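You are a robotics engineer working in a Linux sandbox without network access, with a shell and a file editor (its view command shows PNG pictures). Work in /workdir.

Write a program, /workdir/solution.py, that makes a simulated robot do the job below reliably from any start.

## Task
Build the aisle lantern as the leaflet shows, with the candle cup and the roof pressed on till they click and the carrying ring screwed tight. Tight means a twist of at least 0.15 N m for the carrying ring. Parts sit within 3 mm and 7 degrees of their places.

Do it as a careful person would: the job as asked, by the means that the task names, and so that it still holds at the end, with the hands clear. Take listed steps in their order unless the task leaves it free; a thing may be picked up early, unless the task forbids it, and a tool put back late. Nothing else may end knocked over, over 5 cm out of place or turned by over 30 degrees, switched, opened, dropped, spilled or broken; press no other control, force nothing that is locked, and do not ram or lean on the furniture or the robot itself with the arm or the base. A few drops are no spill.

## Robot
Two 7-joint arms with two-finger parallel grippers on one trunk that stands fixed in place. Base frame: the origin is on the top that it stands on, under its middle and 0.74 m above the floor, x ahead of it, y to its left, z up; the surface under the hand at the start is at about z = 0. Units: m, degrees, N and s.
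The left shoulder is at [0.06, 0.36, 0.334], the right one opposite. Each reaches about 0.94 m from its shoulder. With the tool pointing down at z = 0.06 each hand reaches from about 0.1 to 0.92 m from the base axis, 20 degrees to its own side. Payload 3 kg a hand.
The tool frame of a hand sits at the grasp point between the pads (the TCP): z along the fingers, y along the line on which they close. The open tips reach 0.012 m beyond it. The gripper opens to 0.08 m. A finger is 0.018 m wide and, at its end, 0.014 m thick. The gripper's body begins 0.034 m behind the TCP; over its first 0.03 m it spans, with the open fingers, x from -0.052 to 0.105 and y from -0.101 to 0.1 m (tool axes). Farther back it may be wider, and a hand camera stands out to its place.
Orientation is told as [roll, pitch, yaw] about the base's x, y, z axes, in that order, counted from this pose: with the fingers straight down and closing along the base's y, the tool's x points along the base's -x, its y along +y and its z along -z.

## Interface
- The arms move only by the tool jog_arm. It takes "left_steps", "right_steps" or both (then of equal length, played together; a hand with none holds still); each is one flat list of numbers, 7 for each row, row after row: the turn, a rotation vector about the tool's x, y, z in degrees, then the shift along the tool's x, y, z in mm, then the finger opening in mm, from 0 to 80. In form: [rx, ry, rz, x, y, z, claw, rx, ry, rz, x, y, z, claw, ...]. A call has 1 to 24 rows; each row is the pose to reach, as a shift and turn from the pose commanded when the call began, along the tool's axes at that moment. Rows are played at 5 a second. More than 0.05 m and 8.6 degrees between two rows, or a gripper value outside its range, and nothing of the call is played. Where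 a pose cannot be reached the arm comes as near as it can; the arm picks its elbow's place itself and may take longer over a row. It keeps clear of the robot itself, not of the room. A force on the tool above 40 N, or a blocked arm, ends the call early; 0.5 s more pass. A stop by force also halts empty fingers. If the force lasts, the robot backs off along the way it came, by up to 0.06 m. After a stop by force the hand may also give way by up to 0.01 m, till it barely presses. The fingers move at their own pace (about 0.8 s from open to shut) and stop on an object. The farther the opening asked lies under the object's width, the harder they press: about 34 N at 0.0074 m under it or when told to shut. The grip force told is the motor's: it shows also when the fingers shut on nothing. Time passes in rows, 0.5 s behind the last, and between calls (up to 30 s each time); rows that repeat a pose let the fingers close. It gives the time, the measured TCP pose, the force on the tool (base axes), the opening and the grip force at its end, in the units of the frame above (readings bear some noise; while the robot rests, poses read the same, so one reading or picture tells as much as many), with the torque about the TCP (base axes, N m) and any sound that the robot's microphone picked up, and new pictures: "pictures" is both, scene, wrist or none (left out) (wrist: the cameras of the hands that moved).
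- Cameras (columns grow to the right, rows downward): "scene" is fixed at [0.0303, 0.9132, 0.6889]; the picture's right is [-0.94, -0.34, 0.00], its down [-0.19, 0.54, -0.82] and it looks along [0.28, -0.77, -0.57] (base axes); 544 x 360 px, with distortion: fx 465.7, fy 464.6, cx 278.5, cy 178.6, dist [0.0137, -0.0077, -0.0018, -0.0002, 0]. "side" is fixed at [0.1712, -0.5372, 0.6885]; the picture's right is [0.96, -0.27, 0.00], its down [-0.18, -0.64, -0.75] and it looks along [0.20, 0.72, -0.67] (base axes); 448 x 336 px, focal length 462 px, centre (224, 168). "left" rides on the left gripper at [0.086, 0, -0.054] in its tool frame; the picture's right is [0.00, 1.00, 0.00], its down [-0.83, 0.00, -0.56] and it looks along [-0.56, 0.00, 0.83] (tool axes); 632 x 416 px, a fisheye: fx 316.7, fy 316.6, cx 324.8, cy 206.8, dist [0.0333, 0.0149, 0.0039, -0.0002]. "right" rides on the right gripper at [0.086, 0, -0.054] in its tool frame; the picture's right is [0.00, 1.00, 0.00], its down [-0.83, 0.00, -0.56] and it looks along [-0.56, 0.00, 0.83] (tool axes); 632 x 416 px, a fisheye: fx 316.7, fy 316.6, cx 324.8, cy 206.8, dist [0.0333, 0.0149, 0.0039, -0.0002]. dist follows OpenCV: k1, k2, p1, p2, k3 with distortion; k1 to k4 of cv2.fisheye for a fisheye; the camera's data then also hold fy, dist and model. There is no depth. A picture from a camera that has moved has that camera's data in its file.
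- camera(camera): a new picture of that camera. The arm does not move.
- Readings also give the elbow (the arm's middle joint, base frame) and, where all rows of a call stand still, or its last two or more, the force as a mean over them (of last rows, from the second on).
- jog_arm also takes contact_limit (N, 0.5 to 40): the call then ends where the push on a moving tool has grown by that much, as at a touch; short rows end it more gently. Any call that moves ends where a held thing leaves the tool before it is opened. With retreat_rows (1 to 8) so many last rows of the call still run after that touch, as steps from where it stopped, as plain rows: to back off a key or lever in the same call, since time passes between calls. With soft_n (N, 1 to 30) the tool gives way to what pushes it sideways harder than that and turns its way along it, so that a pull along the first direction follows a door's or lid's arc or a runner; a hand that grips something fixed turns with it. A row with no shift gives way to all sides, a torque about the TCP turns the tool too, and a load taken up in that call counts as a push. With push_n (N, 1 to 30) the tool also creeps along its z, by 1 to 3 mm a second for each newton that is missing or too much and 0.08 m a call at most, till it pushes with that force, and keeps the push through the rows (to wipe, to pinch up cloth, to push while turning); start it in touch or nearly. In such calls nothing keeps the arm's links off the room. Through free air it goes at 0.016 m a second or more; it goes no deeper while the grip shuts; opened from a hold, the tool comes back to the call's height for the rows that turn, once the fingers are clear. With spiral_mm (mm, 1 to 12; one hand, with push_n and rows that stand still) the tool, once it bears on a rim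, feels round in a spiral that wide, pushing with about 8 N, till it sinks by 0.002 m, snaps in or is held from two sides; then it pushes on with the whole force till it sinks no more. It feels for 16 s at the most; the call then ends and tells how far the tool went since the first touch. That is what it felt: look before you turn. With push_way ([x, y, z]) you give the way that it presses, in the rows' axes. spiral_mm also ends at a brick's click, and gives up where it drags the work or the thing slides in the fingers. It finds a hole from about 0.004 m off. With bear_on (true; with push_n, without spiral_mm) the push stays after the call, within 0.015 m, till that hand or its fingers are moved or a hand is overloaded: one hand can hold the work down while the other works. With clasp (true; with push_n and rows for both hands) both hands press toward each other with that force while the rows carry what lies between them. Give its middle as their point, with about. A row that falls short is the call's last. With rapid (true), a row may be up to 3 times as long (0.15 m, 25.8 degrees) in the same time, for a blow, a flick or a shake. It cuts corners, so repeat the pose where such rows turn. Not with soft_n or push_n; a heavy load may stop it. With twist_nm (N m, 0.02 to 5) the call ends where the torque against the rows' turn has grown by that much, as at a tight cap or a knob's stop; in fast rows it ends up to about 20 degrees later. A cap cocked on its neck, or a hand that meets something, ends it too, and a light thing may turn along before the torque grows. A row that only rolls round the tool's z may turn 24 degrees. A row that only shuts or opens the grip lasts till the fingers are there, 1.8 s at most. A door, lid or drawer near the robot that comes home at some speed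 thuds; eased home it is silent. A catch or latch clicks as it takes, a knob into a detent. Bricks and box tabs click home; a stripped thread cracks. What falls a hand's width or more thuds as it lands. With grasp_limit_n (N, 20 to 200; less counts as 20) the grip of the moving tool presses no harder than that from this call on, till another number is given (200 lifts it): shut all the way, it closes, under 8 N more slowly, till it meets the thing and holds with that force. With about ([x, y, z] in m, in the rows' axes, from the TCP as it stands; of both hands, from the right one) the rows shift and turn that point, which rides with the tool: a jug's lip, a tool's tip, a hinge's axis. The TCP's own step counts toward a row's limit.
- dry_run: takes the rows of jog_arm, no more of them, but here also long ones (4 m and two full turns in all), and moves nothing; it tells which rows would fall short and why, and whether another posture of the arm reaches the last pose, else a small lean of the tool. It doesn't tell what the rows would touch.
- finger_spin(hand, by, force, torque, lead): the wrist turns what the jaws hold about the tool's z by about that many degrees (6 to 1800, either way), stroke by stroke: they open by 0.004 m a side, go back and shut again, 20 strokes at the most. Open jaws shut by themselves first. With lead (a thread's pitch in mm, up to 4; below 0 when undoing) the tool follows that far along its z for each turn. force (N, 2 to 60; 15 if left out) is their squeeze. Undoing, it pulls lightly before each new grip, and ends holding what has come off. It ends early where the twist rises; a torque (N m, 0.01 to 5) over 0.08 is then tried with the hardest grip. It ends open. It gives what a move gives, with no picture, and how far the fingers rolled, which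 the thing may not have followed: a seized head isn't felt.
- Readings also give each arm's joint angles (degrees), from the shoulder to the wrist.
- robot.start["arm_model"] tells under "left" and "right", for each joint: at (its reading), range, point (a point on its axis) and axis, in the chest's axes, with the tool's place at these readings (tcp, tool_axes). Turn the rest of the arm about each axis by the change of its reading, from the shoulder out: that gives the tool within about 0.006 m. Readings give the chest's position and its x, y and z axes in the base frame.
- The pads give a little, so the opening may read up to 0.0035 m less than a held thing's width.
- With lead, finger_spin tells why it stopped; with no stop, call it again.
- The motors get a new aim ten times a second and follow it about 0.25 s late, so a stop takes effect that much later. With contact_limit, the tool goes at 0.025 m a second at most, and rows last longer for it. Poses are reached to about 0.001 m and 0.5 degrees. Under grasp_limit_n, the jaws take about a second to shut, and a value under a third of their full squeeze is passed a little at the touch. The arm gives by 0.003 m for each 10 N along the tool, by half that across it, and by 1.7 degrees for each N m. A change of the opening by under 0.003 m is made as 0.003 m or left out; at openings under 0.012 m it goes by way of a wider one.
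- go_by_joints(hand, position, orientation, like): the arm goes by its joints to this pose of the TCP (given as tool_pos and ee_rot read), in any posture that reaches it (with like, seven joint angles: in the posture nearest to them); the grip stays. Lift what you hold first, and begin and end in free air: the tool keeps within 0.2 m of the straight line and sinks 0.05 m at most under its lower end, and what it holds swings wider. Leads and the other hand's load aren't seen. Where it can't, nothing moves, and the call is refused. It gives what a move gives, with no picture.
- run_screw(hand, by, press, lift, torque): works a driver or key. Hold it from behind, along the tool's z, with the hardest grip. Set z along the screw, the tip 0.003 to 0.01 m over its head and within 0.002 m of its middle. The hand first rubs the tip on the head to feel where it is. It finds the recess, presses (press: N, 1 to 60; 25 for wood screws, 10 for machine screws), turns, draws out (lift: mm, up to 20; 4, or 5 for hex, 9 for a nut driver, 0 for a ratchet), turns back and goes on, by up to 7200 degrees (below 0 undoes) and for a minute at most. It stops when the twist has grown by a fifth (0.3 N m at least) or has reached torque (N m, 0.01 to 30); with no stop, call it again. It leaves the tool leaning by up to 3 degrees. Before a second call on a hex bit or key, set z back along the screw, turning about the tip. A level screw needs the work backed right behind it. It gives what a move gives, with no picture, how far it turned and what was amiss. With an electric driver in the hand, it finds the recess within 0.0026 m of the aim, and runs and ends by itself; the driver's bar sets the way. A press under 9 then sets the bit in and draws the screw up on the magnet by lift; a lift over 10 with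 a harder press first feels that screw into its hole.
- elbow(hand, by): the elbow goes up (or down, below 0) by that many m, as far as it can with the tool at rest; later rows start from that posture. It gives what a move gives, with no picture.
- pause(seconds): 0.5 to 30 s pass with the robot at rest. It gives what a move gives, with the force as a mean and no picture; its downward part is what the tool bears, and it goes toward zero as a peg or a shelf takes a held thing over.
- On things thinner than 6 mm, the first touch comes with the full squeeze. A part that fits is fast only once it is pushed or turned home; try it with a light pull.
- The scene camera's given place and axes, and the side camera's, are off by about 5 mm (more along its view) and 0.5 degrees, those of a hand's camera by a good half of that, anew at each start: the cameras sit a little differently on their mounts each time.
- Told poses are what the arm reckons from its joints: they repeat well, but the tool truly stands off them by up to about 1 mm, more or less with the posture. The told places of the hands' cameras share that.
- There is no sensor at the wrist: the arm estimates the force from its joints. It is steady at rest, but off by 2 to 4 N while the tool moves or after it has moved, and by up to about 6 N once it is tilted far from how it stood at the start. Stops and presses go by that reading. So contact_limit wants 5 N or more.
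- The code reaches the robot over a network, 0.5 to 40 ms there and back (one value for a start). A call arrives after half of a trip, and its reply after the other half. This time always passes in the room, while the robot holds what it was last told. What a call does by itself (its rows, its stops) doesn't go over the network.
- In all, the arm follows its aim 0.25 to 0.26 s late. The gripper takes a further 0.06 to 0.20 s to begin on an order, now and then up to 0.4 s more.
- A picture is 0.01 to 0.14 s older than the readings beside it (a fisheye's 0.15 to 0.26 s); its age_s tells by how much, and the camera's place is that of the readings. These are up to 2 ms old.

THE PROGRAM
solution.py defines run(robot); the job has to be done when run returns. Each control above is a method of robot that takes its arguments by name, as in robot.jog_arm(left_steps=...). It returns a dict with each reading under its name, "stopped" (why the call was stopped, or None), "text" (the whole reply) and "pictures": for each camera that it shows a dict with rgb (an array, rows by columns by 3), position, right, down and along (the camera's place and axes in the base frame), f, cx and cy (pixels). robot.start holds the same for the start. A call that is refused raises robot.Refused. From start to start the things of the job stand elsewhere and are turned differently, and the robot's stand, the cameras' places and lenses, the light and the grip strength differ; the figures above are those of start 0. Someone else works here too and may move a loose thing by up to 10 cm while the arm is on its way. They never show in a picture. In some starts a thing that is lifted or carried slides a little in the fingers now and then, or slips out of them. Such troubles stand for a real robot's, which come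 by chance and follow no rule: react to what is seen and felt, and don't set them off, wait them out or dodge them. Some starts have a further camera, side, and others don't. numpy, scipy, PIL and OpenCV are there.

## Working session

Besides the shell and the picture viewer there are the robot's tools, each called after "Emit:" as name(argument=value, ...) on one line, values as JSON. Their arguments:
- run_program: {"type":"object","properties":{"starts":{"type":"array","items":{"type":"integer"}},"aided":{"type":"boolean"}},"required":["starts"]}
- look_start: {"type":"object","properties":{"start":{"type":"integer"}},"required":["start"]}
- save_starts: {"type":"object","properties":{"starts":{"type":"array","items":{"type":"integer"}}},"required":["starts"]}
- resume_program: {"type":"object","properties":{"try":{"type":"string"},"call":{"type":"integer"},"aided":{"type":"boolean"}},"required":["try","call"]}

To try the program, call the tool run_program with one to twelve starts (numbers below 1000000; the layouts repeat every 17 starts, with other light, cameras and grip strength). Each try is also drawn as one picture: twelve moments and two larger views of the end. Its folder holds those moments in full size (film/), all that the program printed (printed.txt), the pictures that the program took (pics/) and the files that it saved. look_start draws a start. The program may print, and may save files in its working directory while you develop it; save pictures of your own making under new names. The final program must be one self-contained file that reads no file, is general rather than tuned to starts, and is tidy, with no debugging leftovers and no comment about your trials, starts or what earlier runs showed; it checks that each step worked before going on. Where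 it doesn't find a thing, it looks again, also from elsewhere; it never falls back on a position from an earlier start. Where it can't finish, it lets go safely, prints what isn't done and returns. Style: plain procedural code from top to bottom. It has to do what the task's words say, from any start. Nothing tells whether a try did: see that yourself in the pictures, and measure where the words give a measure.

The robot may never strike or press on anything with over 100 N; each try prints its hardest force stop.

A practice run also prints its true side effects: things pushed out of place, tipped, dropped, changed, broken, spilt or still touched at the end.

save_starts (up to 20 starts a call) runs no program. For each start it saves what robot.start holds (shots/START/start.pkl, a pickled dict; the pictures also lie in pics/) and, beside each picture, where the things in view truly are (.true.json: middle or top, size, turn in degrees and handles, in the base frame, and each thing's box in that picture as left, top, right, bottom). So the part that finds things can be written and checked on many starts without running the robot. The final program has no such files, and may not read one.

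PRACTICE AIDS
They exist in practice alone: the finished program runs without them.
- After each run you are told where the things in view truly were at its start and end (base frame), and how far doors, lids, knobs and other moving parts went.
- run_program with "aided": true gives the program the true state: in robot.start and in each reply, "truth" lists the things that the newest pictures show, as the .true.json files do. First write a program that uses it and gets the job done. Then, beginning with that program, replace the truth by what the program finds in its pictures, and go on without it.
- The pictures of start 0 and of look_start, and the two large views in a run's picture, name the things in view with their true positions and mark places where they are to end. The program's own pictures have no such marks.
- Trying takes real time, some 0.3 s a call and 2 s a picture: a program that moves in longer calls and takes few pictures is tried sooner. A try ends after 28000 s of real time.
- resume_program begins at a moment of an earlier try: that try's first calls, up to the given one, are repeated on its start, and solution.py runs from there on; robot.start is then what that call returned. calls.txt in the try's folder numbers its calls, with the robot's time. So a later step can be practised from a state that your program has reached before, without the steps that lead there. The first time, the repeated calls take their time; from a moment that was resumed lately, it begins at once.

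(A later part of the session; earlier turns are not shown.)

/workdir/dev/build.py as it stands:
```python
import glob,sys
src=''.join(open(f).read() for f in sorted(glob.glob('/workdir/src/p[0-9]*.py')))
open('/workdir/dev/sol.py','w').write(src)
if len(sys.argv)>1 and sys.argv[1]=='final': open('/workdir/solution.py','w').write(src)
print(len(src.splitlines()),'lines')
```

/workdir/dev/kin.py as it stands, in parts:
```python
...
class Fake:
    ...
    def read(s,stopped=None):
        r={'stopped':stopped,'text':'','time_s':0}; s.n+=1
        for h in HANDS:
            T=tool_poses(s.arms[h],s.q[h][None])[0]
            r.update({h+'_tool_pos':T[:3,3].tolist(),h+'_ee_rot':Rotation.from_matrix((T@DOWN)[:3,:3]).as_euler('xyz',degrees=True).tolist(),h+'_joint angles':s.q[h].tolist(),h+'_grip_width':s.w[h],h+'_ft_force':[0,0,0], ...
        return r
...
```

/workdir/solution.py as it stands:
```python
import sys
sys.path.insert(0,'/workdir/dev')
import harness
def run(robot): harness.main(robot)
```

Emit:
run_program(starts=[147,148,149,150,151,152,153,154,155,156,157,158])

```text
start 147: the program ran to its end; ended at 692 s after 412 calls; force stops 0; side effects: none; picture: runs/044_start147/film.png
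truly, at the start (base frame, m): lantern frame middle [0.215, 0.013, 0.072], turned 88.0 degrees; votive candle middle [0.402, 0.111, 0.026], turned -75.0 degrees; lantern pane middle [0.447, -0.031, 0.07], turned -2.0 degrees; lantern pane middle [0.445, -0.075, 0.07], turned -2.0 degrees; lantern pane middle [0.443, -0.127, 0.07], turned -2.0 degrees; lantern pane middle [0.441, -0.171, 0.07], turned -2.0 degrees; chimney hood middle [0.477, -0.264, 0.006], turned 172.0 degrees; candle cup middle [0.223, 0.193, 0.024], turned -180.0 degrees; lantern roof middle [0.375, 0.33, 0.046], turned 127.0 degrees; carrying ring middle [0.334, -0.077, 0.01], turned 26.0 degrees; leaflet middle [0.609, 0.356, 0.133], turned -87.0 degrees; pane block middle [0.444, -0.101, 0.016], turned -92.0 degrees
truly, at the end (base frame, m): lantern frame middle [0.249, 0.039, 0.072], turned 87.0 degrees; votive candle middle [0.249, 0.039, 0.077], turned -33.0 degrees; lantern pane middle [0.247, -0.012, 0.08], turned -3.0 degrees; lantern pane middle [0.301, 0.037, 0.08], turned 87.0 degrees; lantern pane middle [0.252, 0.091, 0.08], turned -3.0 degrees; lantern pane middle [0.197, 0.043, 0.08], turned 87.0 degrees; chimney hood middle [0.25, 0.04, 0.209], turned -145.0 degrees; candle cup middle [0.249, 0.039, 0.042], turned 163.0 degrees; lantern roof middle [0.249, 0.039, 0.181], turned 87.0 degrees; carrying ring middle [0.249, 0.039, 0.243], turned 1.0 degrees; pane block middle [0.444, -0.101, 0.016], turned -92.0 degrees

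start 148: the program ran to its end; ended at 693 s after 404 calls; force stops 0; side effects: none; picture: runs/044_start148/film.png
truly, at the start (base frame, m): lantern frame middle [0.332, 0.133, 0.072], turned -9.0 degrees; votive candle middle [0.209, 0.204, 0.026], turned 94.0 degrees; lantern pane middle [0.305, 0.006, 0.07], turned -1.0 degrees; lantern pane middle [0.304, -0.038, 0.07], turned -1.0 degrees; lantern pane middle [0.303, -0.089, 0.07], turned -1.0 degrees; lantern pane middle [0.302, -0.134, 0.07], turned -1.0 degrees; chimney hood middle [0.48, 0.199, 0.006], turned -50.0 degrees; candle cup middle [0.214, 0.307, 0.024], turned 98.0 degrees; lantern roof middle [0.398, 0.35, 0.046], turned 145.0 degrees; carrying ring middle [0.145, 0.119, 0.01], turned 70.0 degrees; leaflet middle [0.651, 0.334, 0.133], turned -89.0 degrees; pane block middle [0.303, -0.064, 0.016], turned -91.0 degrees
truly, at the end (base frame, m): lantern frame middle [0.332, 0.133, 0.072], turned -9.0 degrees; votive candle middle [0.332, 0.132, 0.077], turned 39.0 degrees; lantern pane middle [0.281, 0.142, 0.08], turned 81.0 degrees; lantern pane middle [0.341, 0.184, 0.08], turned -9.0 degrees; lantern pane middle [0.323, 0.082, 0.08], turned -9.0 degrees; lantern pane middle [0.383, 0.124, 0.08], turned -99.0 degrees; chimney hood middle [0.332, 0.133, 0.209], turned -45.0 degrees; candle cup middle [0.332, 0.133, 0.042], turned 163.0 degrees; lantern roof middle [0.332, 0.133, 0.181], turned 171.0 degrees; carrying ring middle [0.332, 0.133, 0.243], turned -153.0 degrees; pane block middle [0.303, -0.064, 0.016], turned -91.0 degrees

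start 149: the program ran to its end; ended at 693 s after 415 calls; force stops 0; side effects: none; picture: runs/044_start149/film.png
truly, at the start (base frame, m): lantern frame middle [0.181, 0.104, 0.072], turned 61.0 degrees; votive candle middle [0.358, 0.43, 0.026], turned -78.0 degrees; lantern pane middle [0.344, -0.021, 0.07], turned 21.0 degrees; lantern pane middle [0.36, -0.063, 0.07], turned 21.0 degrees; lantern pane middle [0.379, -0.111, 0.07], turned 21.0 degrees; lantern pane middle [0.395, -0.152, 0.07], turned 21.0 degrees; chimney hood middle [0.346, 0.211, 0.006], turned -119.0 degrees; candle cup middle [0.45, 0.266, 0.024], turned 114.0 degrees; lantern roof middle [0.235, 0.466, 0.046], turned 10.0 degrees; carrying ring middle [0.224, -0.077, 0.01], turned -130.0 degrees; leaflet middle [0.611, 0.491, 0.133], turned -94.0 degrees; pane block middle [0.37, -0.087, 0.016], turned -69.0 degrees
truly, at the end (base frame, m): lantern frame middle [0.214, 0.138, 0.072], turned 62.0 degrees; votive candle middle [0.214, 0.137, 0.077], turned -47.0 degrees; lantern pane middle [0.168, 0.162, 0.08], turned 62.0 degrees; lantern pane middle [0.19, 0.092, 0.08], turned -28.0 degrees; lantern pane middle [0.239, 0.184, 0.08], turned 152.0 degrees; lantern pane middle [0.259, 0.113, 0.08], turned 62.0 degrees; chimney hood middle [0.214, 0.137, 0.209], turned -133.0 degrees; candle cup middle [0.214, 0.138, 0.042], turned 161.0 degrees; lantern roof middle [0.214, 0.138, 0.181], turned -28.0 degrees; carrying ring middle [0.214, 0.138, 0.243], turned -27.0 degrees; pane block middle [0.37, -0.087, 0.016], turned -69.0 degrees

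start 150: the program ran to its end; ended at 623 s after 358 calls; force stops 0; side effects: none; picture: runs/044_start150/film.png
truly, at the start (base frame, m): lantern frame middle [0.354, 0.166, 0.072], turned 40.0 degrees; votive candle middle [0.318, 0.339, 0.026], turned 69.0 degrees; lantern pane middle [0.233, 0.03, 0.07], turned -36.0 degrees; lantern pane middle [0.207, -0.005, 0.07], turned -36.0 degrees; lantern pane middle [0.176, -0.047, 0.07], turned -36.0 degrees; lantern pane middle [0.15, -0.083, 0.07], turned -36.0 degrees; chimney hood middle [0.426, -0.067, 0.006], turned -49.0 degrees; candle cup middle [0.505, 0.134, 0.024], turned 4.0 degrees; lantern roof middle [0.52, 0.347, 0.046], turned -15.0 degrees; carrying ring middle [0.136, 0.074, 0.01], turned 63.0 degrees; leaflet middle [0.701, 0.105, 0.133], turned -138.0 degrees
truly, at the end (base frame, m): lantern frame middle [0.355, 0.165, 0.072], turned 37.0 degrees; votive candle middle [0.354, 0.164, 0.077], turned 31.0 degrees; lantern pane middle [0.323, 0.206, 0.08], turned 38.0 degrees; lantern pane middle [0.396, 0.196, 0.08], turned -52.0 degrees; lantern pane middle [0.387, 0.123, 0.08], turned 37.0 degrees; lantern pane middle [0.313, 0.133, 0.08], turned -53.0 degrees; chimney hood middle [0.355, 0.165, 0.209], turned -56.0 degrees; candle cup middle [0.355, 0.165, 0.042], turned 84.0 degrees; lantern roof middle [0.355, 0.165, 0.181], turned -53.0 degrees; carrying ring middle [0.355, 0.165, 0.243], turned -168.0 degrees; pane block middle [0.191, -0.026, 0.016], turned -126.0 degrees; leaflet middle [0.701, 0.105, 0.133], turned -138.0 degrees

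start 151: the program ran to its end; ended at 617 s after 361 calls; force stops 0; side effects: none; picture: runs/044_start151/film.png
truly, at the start (base frame, m): lantern frame middle [0.228, 0.106, 0.072], turned -159.0 degrees; votive candle middle [0.159, 0.243, 0.026], turned -155.0 degrees; lantern pane middle [0.386, 0.097, 0.07], turned 2.0 degrees; lantern pane middle [0.388, 0.053, 0.07], turned 2.0 degrees; lantern pane middle [0.391, 0.001, 0.07], turned 2.0 degrees; lantern pane middle [0.393, -0.043, 0.07], turned 2.0 degrees; chimney hood middle [0.381, -0.217, 0.006], turned 179.0 degrees; candle cup middle [0.29, 0.31, 0.024], turned -50.0 degrees; lantern roof middle [0.26, 0.488, 0.046], turned 19.0 degrees; carrying ring middle [0.467, -0.16, 0.01], turned 95.0 degrees; leaflet middle [0.636, 0.463, 0.133], turned -87.0 degrees; pane block middle [0.389, 0.027, 0.016], turned -88.0 degrees
truly, at the end (base frame, m): lantern frame middle [0.228, 0.106, 0.072], turned -159.0 degrees; votive candle middle [0.228, 0.107, 0.077], turned -74.0 degrees; lantern pane middle [0.18, 0.088, 0.08], turned -69.0 degrees; lantern pane middle [0.276, 0.126, 0.08], turned -69.0 degrees; lantern pane middle [0.21, 0.155, 0.08], turned 21.0 degrees; lantern pane middle [0.247, 0.058, 0.08], turned 21.0 degrees; chimney hood middle [0.228, 0.107, 0.209], turned -130.0 degrees; candle cup middle [0.228, 0.106, 0.042], turned -14.0 degrees; lantern roof middle [0.228, 0.106, 0.181], turned -69.0 degrees; carrying ring middle [0.228, 0.106, 0.243], turned 143.0 degrees; pane block middle [0.389, 0.027, 0.016], turned -88.0 degrees

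start 152: the program ran to its end; ended at 889 s after 509 calls; force stops 0; side effects: none; picture: runs/044_start152/film.png
truly, at the start (base frame, m): lantern frame middle [0.188, 0.159, 0.072], turned -74.0 degrees; votive candle middle [0.355, 0.361, 0.026], turned 22.0 degrees; lantern pane middle [0.315, -0.085, 0.07], turned -61.0 degrees; lantern pane middle [0.276, -0.106, 0.07], turned -61.0 degrees; lantern pane middle [0.23, -0.131, 0.07], turned -61.0 degrees; lantern pane middle [0.191, -0.152, 0.07], turned -61.0 degrees; chimney hood middle [0.288, 0.319, 0.006], turned 94.0 degrees; candle cup middle [0.338, 0.115, 0.024], turned -36.0 degrees; lantern roof middle [0.552, 0.359, 0.046], turned -137.0 degrees; carrying ring middle [0.115, -0.038, 0.01], turned 179.0 degrees; leaflet middle [0.708, 0.212, 0.133], turned -135.0 degrees; pane block middle [0.253, -0.119, 0.016], turned -151.0 degrees
truly, at the end (base frame, m): lantern frame middle [0.212, 0.134, 0.072], turned -76.0 degrees; votive candle middle [0.211, 0.134, 0.077], turned 22.0 degrees; lantern pane middle [0.262, 0.146, 0.08], turned -76.0 degrees; lantern pane middle [0.199, 0.184, 0.08], turned 14.0 degrees; lantern pane middle [0.162, 0.122, 0.08], turned -76.0 degrees; lantern pane middle [0.225, 0.083, 0.08], turned 14.0 degrees; chimney hood middle [0.212, 0.133, 0.209], turned 93.0 degrees; candle cup middle [0.212, 0.134, 0.042], turned -22.0 degrees; lantern roof middle [0.212, 0.134, 0.181], turned -166.0 degrees; carrying ring middle [0.212, 0.134, 0.243], turned -127.0 degrees; pane block middle [0.253, -0.119, 0.016], turned -151.0 degrees

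start 153: the program ran to its end; ended at 652 s after 375 calls; force stops 0; side effects: none; picture: runs/044_start153/film.png
truly, at the start (base frame, m): lantern frame middle [0.179, 0.191, 0.072], turned -88.0 degrees; votive candle middle [0.295, 0.24, 0.026], turned 149.0 degrees; lantern pane middle [0.379, 0.02, 0.07], turned -6.0 degrees; lantern pane middle [0.374, -0.024, 0.07], turned -6.0 degrees; lantern pane middle [0.368, -0.075, 0.07], turned -6.0 degrees; lantern pane middle [0.363, -0.119, 0.07], turned -6.0 degrees; chimney hood middle [0.523, -0.002, 0.006], turned -123.0 degrees; candle cup middle [0.436, 0.133, 0.024], turned 61.0 degrees; lantern roof middle [0.338, 0.445, 0.046], turned -97.0 degrees; carrying ring middle [0.21, -0.006, 0.01], turned 56.0 degrees; leaflet middle [0.615, 0.392, 0.133], turned -86.0 degrees; pane block middle [0.371, -0.049, 0.016], turned -96.0 degrees
truly, at the end (base frame, m): lantern frame middle [0.217, 0.126, 0.072], turned -89.0 degrees; votive candle middle [0.217, 0.125, 0.077], turned 149.0 degrees; lantern pane middle [0.165, 0.125, 0.08], turned 91.0 degrees; lantern pane middle [0.268, 0.126, 0.08], turned 90.0 degrees; lantern pane middle [0.216, 0.178, 0.08], turned 1.0 degrees; lantern pane middle [0.217, 0.074, 0.08], turned 1.0 degrees; chimney hood middle [0.217, 0.125, 0.209], turned -93.0 degrees; candle cup middle [0.217, 0.126, 0.042], turned 122.0 degrees; lantern roof middle [0.217, 0.126, 0.181], turned 1.0 degrees; carrying ring middle [0.217, 0.126, 0.243], turned 156.0 degrees; pane block middle [0.371, -0.049, 0.016], turned -96.0 degrees

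start 154: the program ran to its end; ended at 696 s after 409 calls; force stops 0; side effects: none; picture: runs/044_start154/film.png
truly, at the start (base frame, m): lantern frame middle [0.324, 0.023, 0.072], turned 5.0 degrees; votive candle middle [0.218, 0.204, 0.026], turned 6.0 degrees; lantern pane middle [0.38, -0.096, 0.07], turned 5.0 degrees; lantern pane middle [0.384, -0.14, 0.07], turned 5.0 degrees; lantern pane middle [0.388, -0.191, 0.07], turned 5.0 degrees; lantern pane middle [0.392, -0.236, 0.07], turned 5.0 degrees; chimney hood middle [0.19, -0.112, 0.006], turned 166.0 degrees; candle cup middle [0.393, 0.176, 0.024], turned 132.0 degrees; lantern roof middle [0.356, 0.386, 0.046], turned 158.0 degrees; carrying ring middle [0.49, -0.063, 0.01], turned 41.0 degrees; leaflet middle [0.618, 0.239, 0.133], turned -97.0 degrees; pane block middle [0.386, -0.166, 0.016], turned -85.0 degrees
truly, at the end (base frame, m): lantern frame middle [0.324, 0.023, 0.072], turned 5.0 degrees; votive candle middle [0.323, 0.023, 0.077], turned 32.0 degrees; lantern pane middle [0.32, 0.074, 0.08], turned 5.0 degrees; lantern pane middle [0.376, 0.027, 0.08], turned 95.0 degrees; lantern pane middle [0.273, 0.018, 0.08], turned -85.0 degrees; lantern pane middle [0.328, -0.028, 0.08], turned 5.0 degrees; chimney hood middle [0.325, 0.023, 0.209], turned -174.0 degrees; candle cup middle [0.324, 0.023, 0.042], turned 109.0 degrees; lantern roof middle [0.324, 0.023, 0.181], turned 5.0 degrees; carrying ring middle [0.324, 0.023, 0.243], turned -170.0 degrees; pane block middle [0.386, -0.166, 0.016], turned -85.0 degrees

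start 155: the program ran to its end; ended at 742 s after 433 calls; force stops 0; side effects: none; picture: runs/044_start155/film.png
truly, at the start (base frame, m): lantern frame middle [0.267, 0.106, 0.072], turned 96.0 degrees; votive candle middle [0.214, 0.272, 0.026], turned -41.0 degrees; lantern pane middle [0.368, -0.018, 0.07], turned 11.0 degrees; lantern pane middle [0.376, -0.062, 0.07], turned 11.0 degrees; lantern pane middle [0.385, -0.112, 0.07], turned 11.0 degrees; lantern pane middle [0.394, -0.156, 0.07], turned 11.0 degrees; chimney hood middle [0.1, -0.148, 0.006], turned 169.0 degrees; candle cup middle [0.444, 0.169, 0.024], turned 180.0 degrees; lantern roof middle [0.388, 0.368, 0.046], turned 11.0 degrees; carrying ring middle [0.078, 0.142, 0.01], turned -131.0 degrees; leaflet middle [0.591, 0.45, 0.133], turned -90.0 degrees; pane block middle [0.381, -0.087, 0.016], turned -79.0 degrees
truly, at the end (base frame, m): lantern frame middle [0.394, 0.105, 0.072], turned 97.0 degrees; votive candle middle [0.395, 0.105, 0.077], turned -94.0 degrees; lantern pane middle [0.446, 0.112, 0.08], turned 97.0 degrees; lantern pane middle [0.343, 0.1, 0.08], turned 97.0 degrees; lantern pane middle [0.388, 0.157, 0.08], turned 7.0 degrees; lantern pane middle [0.4, 0.054, 0.08], turned 7.0 degrees; chimney hood middle [0.394, 0.105, 0.209], turned 140.0 degrees; candle cup middle [0.394, 0.105, 0.042], turned 157.0 degrees; lantern roof middle [0.394, 0.105, 0.181], turned 7.0 degrees; carrying ring middle [0.394, 0.105, 0.243], turned 12.0 degrees; pane block middle [0.381, -0.087, 0.016], turned -79.0 degrees

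start 156: the program ran to its end; ended at 646 s after 385 calls; force stops 0; side effects: none; picture: runs/044_start156/film.png
truly, at the start (base frame, m): lantern frame middle [0.238, -0.099, 0.072], turned -174.0 degrees; votive candle middle [0.474, 0.051, 0.026], turned 34.0 degrees; lantern pane middle [0.552, -0.171, 0.07], turned -30.0 degrees; lantern pane middle [0.53, -0.21, 0.07], turned -30.0 degrees; lantern pane middle [0.504, -0.254, 0.07], turned -30.0 degrees; lantern pane middle [0.482, -0.293, 0.07], turned -30.0 degrees; chimney hood middle [0.334, -0.337, 0.006], turned 134.0 degrees; candle cup middle [0.21, 0.297, 0.024], turned 117.0 degrees; lantern roof middle [0.339, 0.158, 0.046], turned 113.0 degrees; carrying ring middle [0.259, -0.438, 0.01], turned 10.0 degrees; leaflet middle [0.629, 0.184, 0.133], turned -93.0 degrees; pane block middle [0.517, -0.232, 0.016], turned -120.0 degrees
truly, at the end (base frame, m): lantern frame middle [0.238, -0.099, 0.072], turned -175.0 degrees; votive candle middle [0.238, -0.099, 0.077], turned 39.0 degrees; lantern pane middle [0.186, -0.104, 0.08], turned -85.0 degrees; lantern pane middle [0.233, -0.048, 0.08], turned 5.0 degrees; lantern pane middle [0.29, -0.095, 0.08], turned -85.0 degrees; lantern pane middle [0.243, -0.151, 0.08], turned 5.0 degrees; chimney hood middle [0.239, -0.099, 0.209], turned 154.0 degrees; candle cup middle [0.238, -0.099, 0.042], turned 123.0 degrees; lantern roof middle [0.238, -0.099, 0.181], turned 95.0 degrees; carrying ring middle [0.238, -0.099, 0.243], turned 163.0 degrees

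start 157: the program ran to its end; ended at 608 s after 358 calls; force stops 0; side effects: none; picture: runs/044_start157/film.png
truly, at the start (base frame, m): lantern frame middle [0.252, 0.076, 0.072], turned 101.0 degrees; votive candle middle [0.263, 0.314, 0.026], turned 6.0 degrees; lantern pane middle [0.528, -0.089, 0.07], turned -25.0 degrees; lantern pane middle [0.51, -0.13, 0.07], turned -25.0 degrees; lantern pane middle [0.488, -0.177, 0.07], turned -25.0 degrees; lantern pane middle [0.47, -0.217, 0.07], turned -25.0 degrees; chimney hood middle [0.286, -0.259, 0.006], turned -171.0 degrees; candle cup middle [0.067, 0.183, 0.024], turned 109.0 degrees; lantern roof middle [0.391, 0.288, 0.046], turned -136.0 degrees; carrying ring middle [0.281, -0.067, 0.01], turned -116.0 degrees; leaflet middle [0.633, 0.272, 0.133], turned -93.0 degrees; pane block middle [0.499, -0.153, 0.016], turned -115.0 degrees
truly, at the end (base frame, m): lantern frame middle [0.254, 0.074, 0.072], turned 99.0 degrees; votive candle middle [0.254, 0.074, 0.077], turned 0.0 degrees; lantern pane middle [0.203, 0.065, 0.08], turned -81.0 degrees; lantern pane middle [0.306, 0.082, 0.08], turned -81.0 degrees; lantern pane middle [0.245, 0.125, 0.08], turned 9.0 degrees; lantern pane middle [0.262, 0.023, 0.08], turned 9.0 degrees; chimney hood middle [0.253, 0.074, 0.209], turned -162.0 degrees; candle cup middle [0.254, 0.074, 0.042], turned -153.0 degrees; lantern roof middle [0.254, 0.074, 0.181], turned -171.0 degrees; carrying ring middle [0.254, 0.074, 0.243], turned -17.0 degrees

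start 158: the program ran to its end; ended at 775 s after 448 calls; force stops 0; side effects: none; picture: runs/044_start158/film.png
truly, at the start (base frame, m): lantern frame middle [0.374, 0.249, 0.072], turned 87.0 degrees; votive candle middle [0.224, 0.337, 0.026], turned 73.0 degrees; lantern pane middle [0.392, 0.036, 0.07], turned 13.0 degrees; lantern pane middle [0.402, -0.007, 0.07], turned 13.0 degrees; lantern pane middle [0.413, -0.057, 0.07], turned 13.0 degrees; lantern pane middle [0.423, -0.1, 0.07], turned 13.0 degrees; chimney hood middle [0.237, 0.19, 0.006], turned -162.0 degrees; candle cup middle [0.165, 0.418, 0.024], turned 76.0 degrees; lantern roof middle [0.382, 0.431, 0.046], turned -79.0 degrees; carrying ring middle [0.208, -0.118, 0.01], turned 173.0 degrees; leaflet middle [0.584, 0.517, 0.133], turned -95.0 degrees
truly, at the end (base frame, m): lantern frame middle [0.41, 0.221, 0.072], turned 87.0 degrees; votive candle middle [0.411, 0.221, 0.077], turned 27.0 degrees; lantern pane middle [0.462, 0.219, 0.08], turned 87.0 degrees; lantern pane middle [0.413, 0.274, 0.08], turned -3.0 degrees; lantern pane middle [0.358, 0.225, 0.08], turned 87.0 degrees; lantern pane middle [0.407, 0.17, 0.08], turned -3.0 degrees; chimney hood middle [0.41, 0.222, 0.209], turned -166.0 degrees; candle cup middle [0.41, 0.221, 0.042], turned -63.0 degrees; lantern roof middle [0.41, 0.221, 0.181], turned 87.0 degrees; carrying ring middle [0.41, 0.221, 0.243], turned -32.0 degrees; pane block middle [0.407, -0.032, 0.016], turned -77.0 degrees; leaflet middle [0.584, 0.517, 0.133], turned -95.0 degrees
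```

```bash
cd /workdir; for s in $(seq 147 158); do echo "== $s"; grep -v '^  \|^take\|^ \|^put\|^handed\|^slid' runs/044_start$s/trace.txt; grep ' stroke' runs/044_start$s/trace.txt | tail -2 | tr '\n' ';'; echo; done; cat dev/verdict.py | head -40
```

```text
== 147
The lantern is built.
END calls 412 pics 78 sim 691.6 real 1184 cpu 68
 stroke 1079 0.0; stroke 1109 0.59;
== 148
found again ring
The lantern is built.
END calls 404 pics 79 sim 693.0 real 1189 cpu 70
 stroke 1079 0.03; stroke 1107 0.54;
== 149
roof: the roof slipped out of the fingers
found again roof
The lantern is built.
END calls 415 pics 80 sim 692.9 real 1173 cpu 60
 stroke 1080 0.06; stroke 1113 0.65;
== 150
The lantern is built.
END calls 358 pics 68 sim 622.8 real 1109 cpu 61
 stroke 1080 0.21; stroke 1115 0.56;
== 151
The lantern is built.
END calls 361 pics 70 sim 617.2 real 1084 cpu 54
 stroke 1081 0.02; stroke 1114 0.7;
== 152
pane 2: the pane 2 slipped out of the fingers
pane 4: the pane 2 has been dragged to where a finger can get under it
The lantern is built.
END calls 508 pics 94 sim 888.7 real 1528 cpu 93
 stroke 1015 0.06; stroke 1104 0.45;
== 153
The lantern is built.
END calls 375 pics 73 sim 652.1 real 1147 cpu 68
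 stroke 1080 0.08; stroke 1108 0.61;
== 154
candle: the candle slipped out of the fingers
found again candle
The lantern is built.
END calls 409 pics 78 sim 695.8 real 1199 cpu 68
 stroke 1080 0.03; stroke 1107 0.63;
== 155
hood: the hood slipped out of the fingers
found again hood
hood: the hood slipped out of the fingers
found again hood
The lantern is built.
END calls 433 pics 82 sim 742.1 real 1228 cpu 76
 stroke 1081 0.03; stroke 1108 0.57;
== 156
The lantern is built.
END calls 385 pics 74 sim 645.7 real 1138 cpu 64
 stroke 1081 0.02; stroke 1108 0.4;
== 157
The lantern is built.
END calls 356 pics 66 sim 607.5 real 1090 cpu 59
 stroke 1080 0.08; stroke 1114 0.78;
== 158
candle: the candle slipped out of the fingers
found again candle
pane 2: the pane 2 slipped out of the fingers
The lantern is built.
END calls 448 pics 86 sim 774.7 real 1267 cpu 80
 stroke 1080 0.05; stroke 1114 0.64;
import sys,glob,re
for d in sorted(glob.glob(f'/workdir/runs/{sys.argv[1]}_start*'),key=lambda d:int(d.split('start')[-1])):
    f=glob.glob(d+'/trace.txt') or glob.glob(d+'/printed.txt'); L=open(f[0]).read().split('\n')
    ev=[l[:70] for l in L if re.match(r'(survey|frame|cup|candle|clearing|pane .|roof|hood|ring|screwing):|Not done|The lantern|Traceback|found again',l)]
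    gl=[m.group(1)+m.group(2) for l in L for m in [re.search(r'look . (\w+).* moved (\d+)\.',l)] if m and int(m.group(2))>12]
    extra=[k+str(n) for k in ('put down','slid frame','lower False','-> False','refused','force on the tool passed') for n in [sum(k in l for l in L)] if n]
    end=[l for l in L if l.startswith('END')]; st=[l.split()[1:] for l in L if l.startswith(' stroke')][-1:]
    print(d.split('start')[-1],list(dict.fromkeys(ev)),gl,extra,st,end[0].split()[6] if end else '')
```

View /workdir/runs/044_start152/film.png

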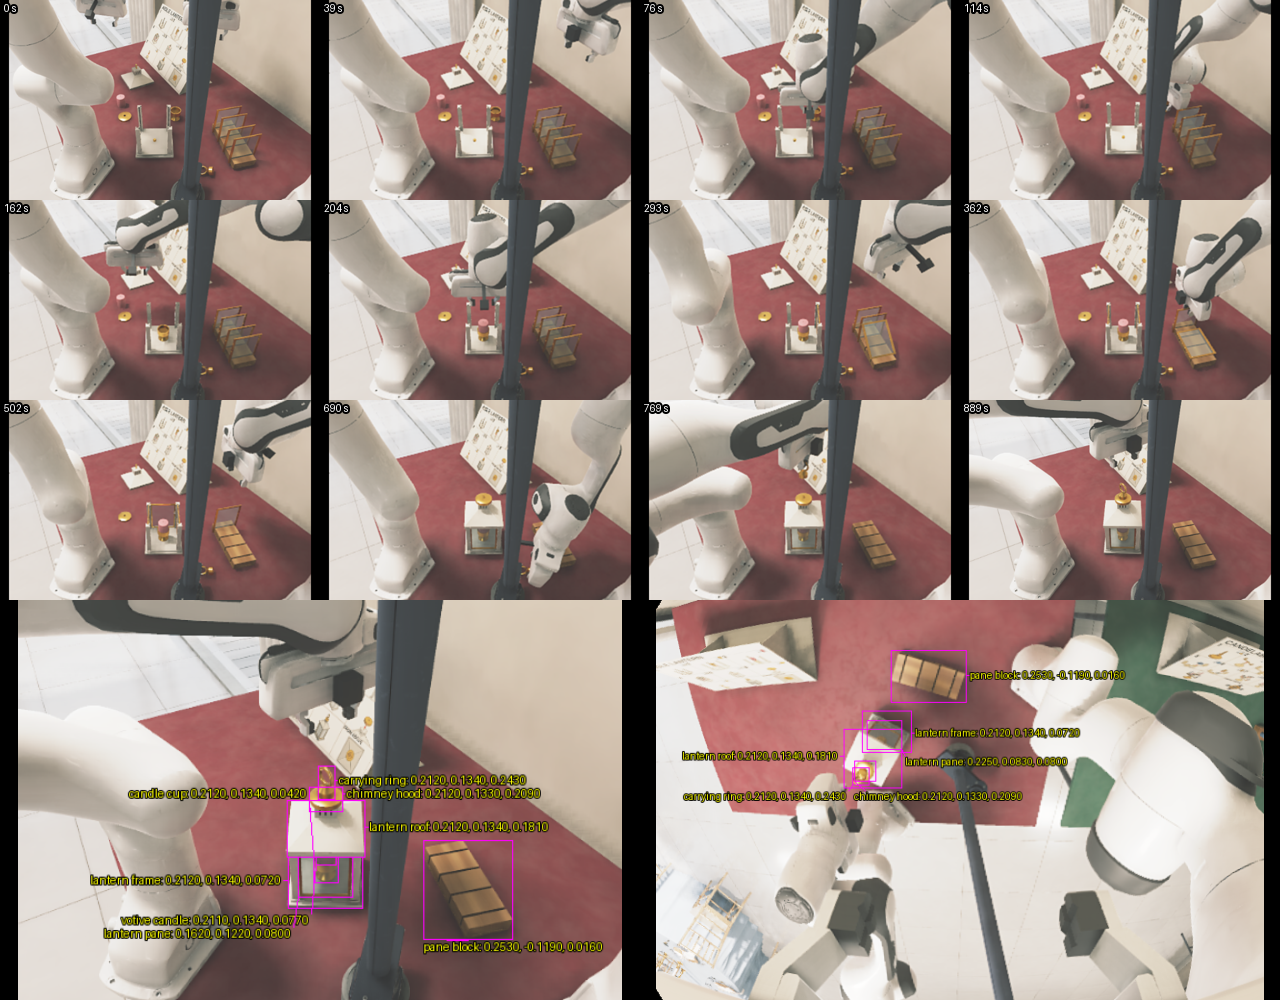

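```bash
cd /workdir/dev; python3 verdict.py 044
```

```text
147 ['The lantern is built.'] [] ['put down1', 'slid frame4'] [['1109', '0.59']] 691.6
148 ['found again ring', 'The lantern is built.'] ['ring21', 'ring17'] ['put down2', '-> False3'] [['1107', '0.54']] 693.0
149 ['roof: the roof slipped out of the fingers', 'found again roof', 'The lantern is built.'] ['frame108', 'frame30'] ['put down1', 'slid frame3', '-> False2'] [['1113', '0.65']] 692.9
150 ['The lantern is built.'] ['ring16'] ['put down1', '-> False2'] [['1115', '0.56']] 622.8
151 ['The lantern is built.'] [] ['put down2'] [['1114', '0.7']] 617.2
152 ['pane 2: the pane 2 slipped out of the fingers', 'pane 4: the pane 2 has been dragged to where a finger can get under it', 'The lantern is built.'] [] ['put down4', 'slid frame1', 'refused1'] [['1104', '0.45']] 888.7
153 ['The lantern is built.'] [] ['put down2', 'slid frame1'] [['1108', '0.61']] 652.1
154 ['candle: the candle slipped out of the fingers', 'found again candle', 'The lantern is built.'] ['ring20'] ['put down2', '-> False2'] [['1107', '0.63']] 695.8
155 ['hood: the hood slipped out of the fingers', 'found again hood', 'The lantern is built.'] ['ring17'] ['put down1', 'slid frame1', '-> False1'] [['1108', '0.57']] 742.1
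156 ['The lantern is built.'] ['ring21'] ['put down2', 'lower False1', '-> False1'] [['1108', '0.4']] 645.7
157 ['The lantern is built.'] [] ['put down1', 'refused2'] [['1114', '0.78']] 607.5
158 ['candle: the candle slipped out of the fingers', 'found again candle', 'pane 2: the pane 2 slipped out of the fingers', 'The lantern is built.'] [] ['put down2', 'slid frame1'] [['1114', '0.64']] 774.7
```

```bash
cd /workdir/dev; python3 build.py final; cd ..; python3 -m pyflakes solution.py 2>/dev/null; python3 -c "import ast;ast.parse(open('solution.py').read())"; grep -n "open(\|pickle\|truth\|/workdir" solution.py; awk 'length>130' solution.py | wc -l
```

```text
2147 lines
3
```

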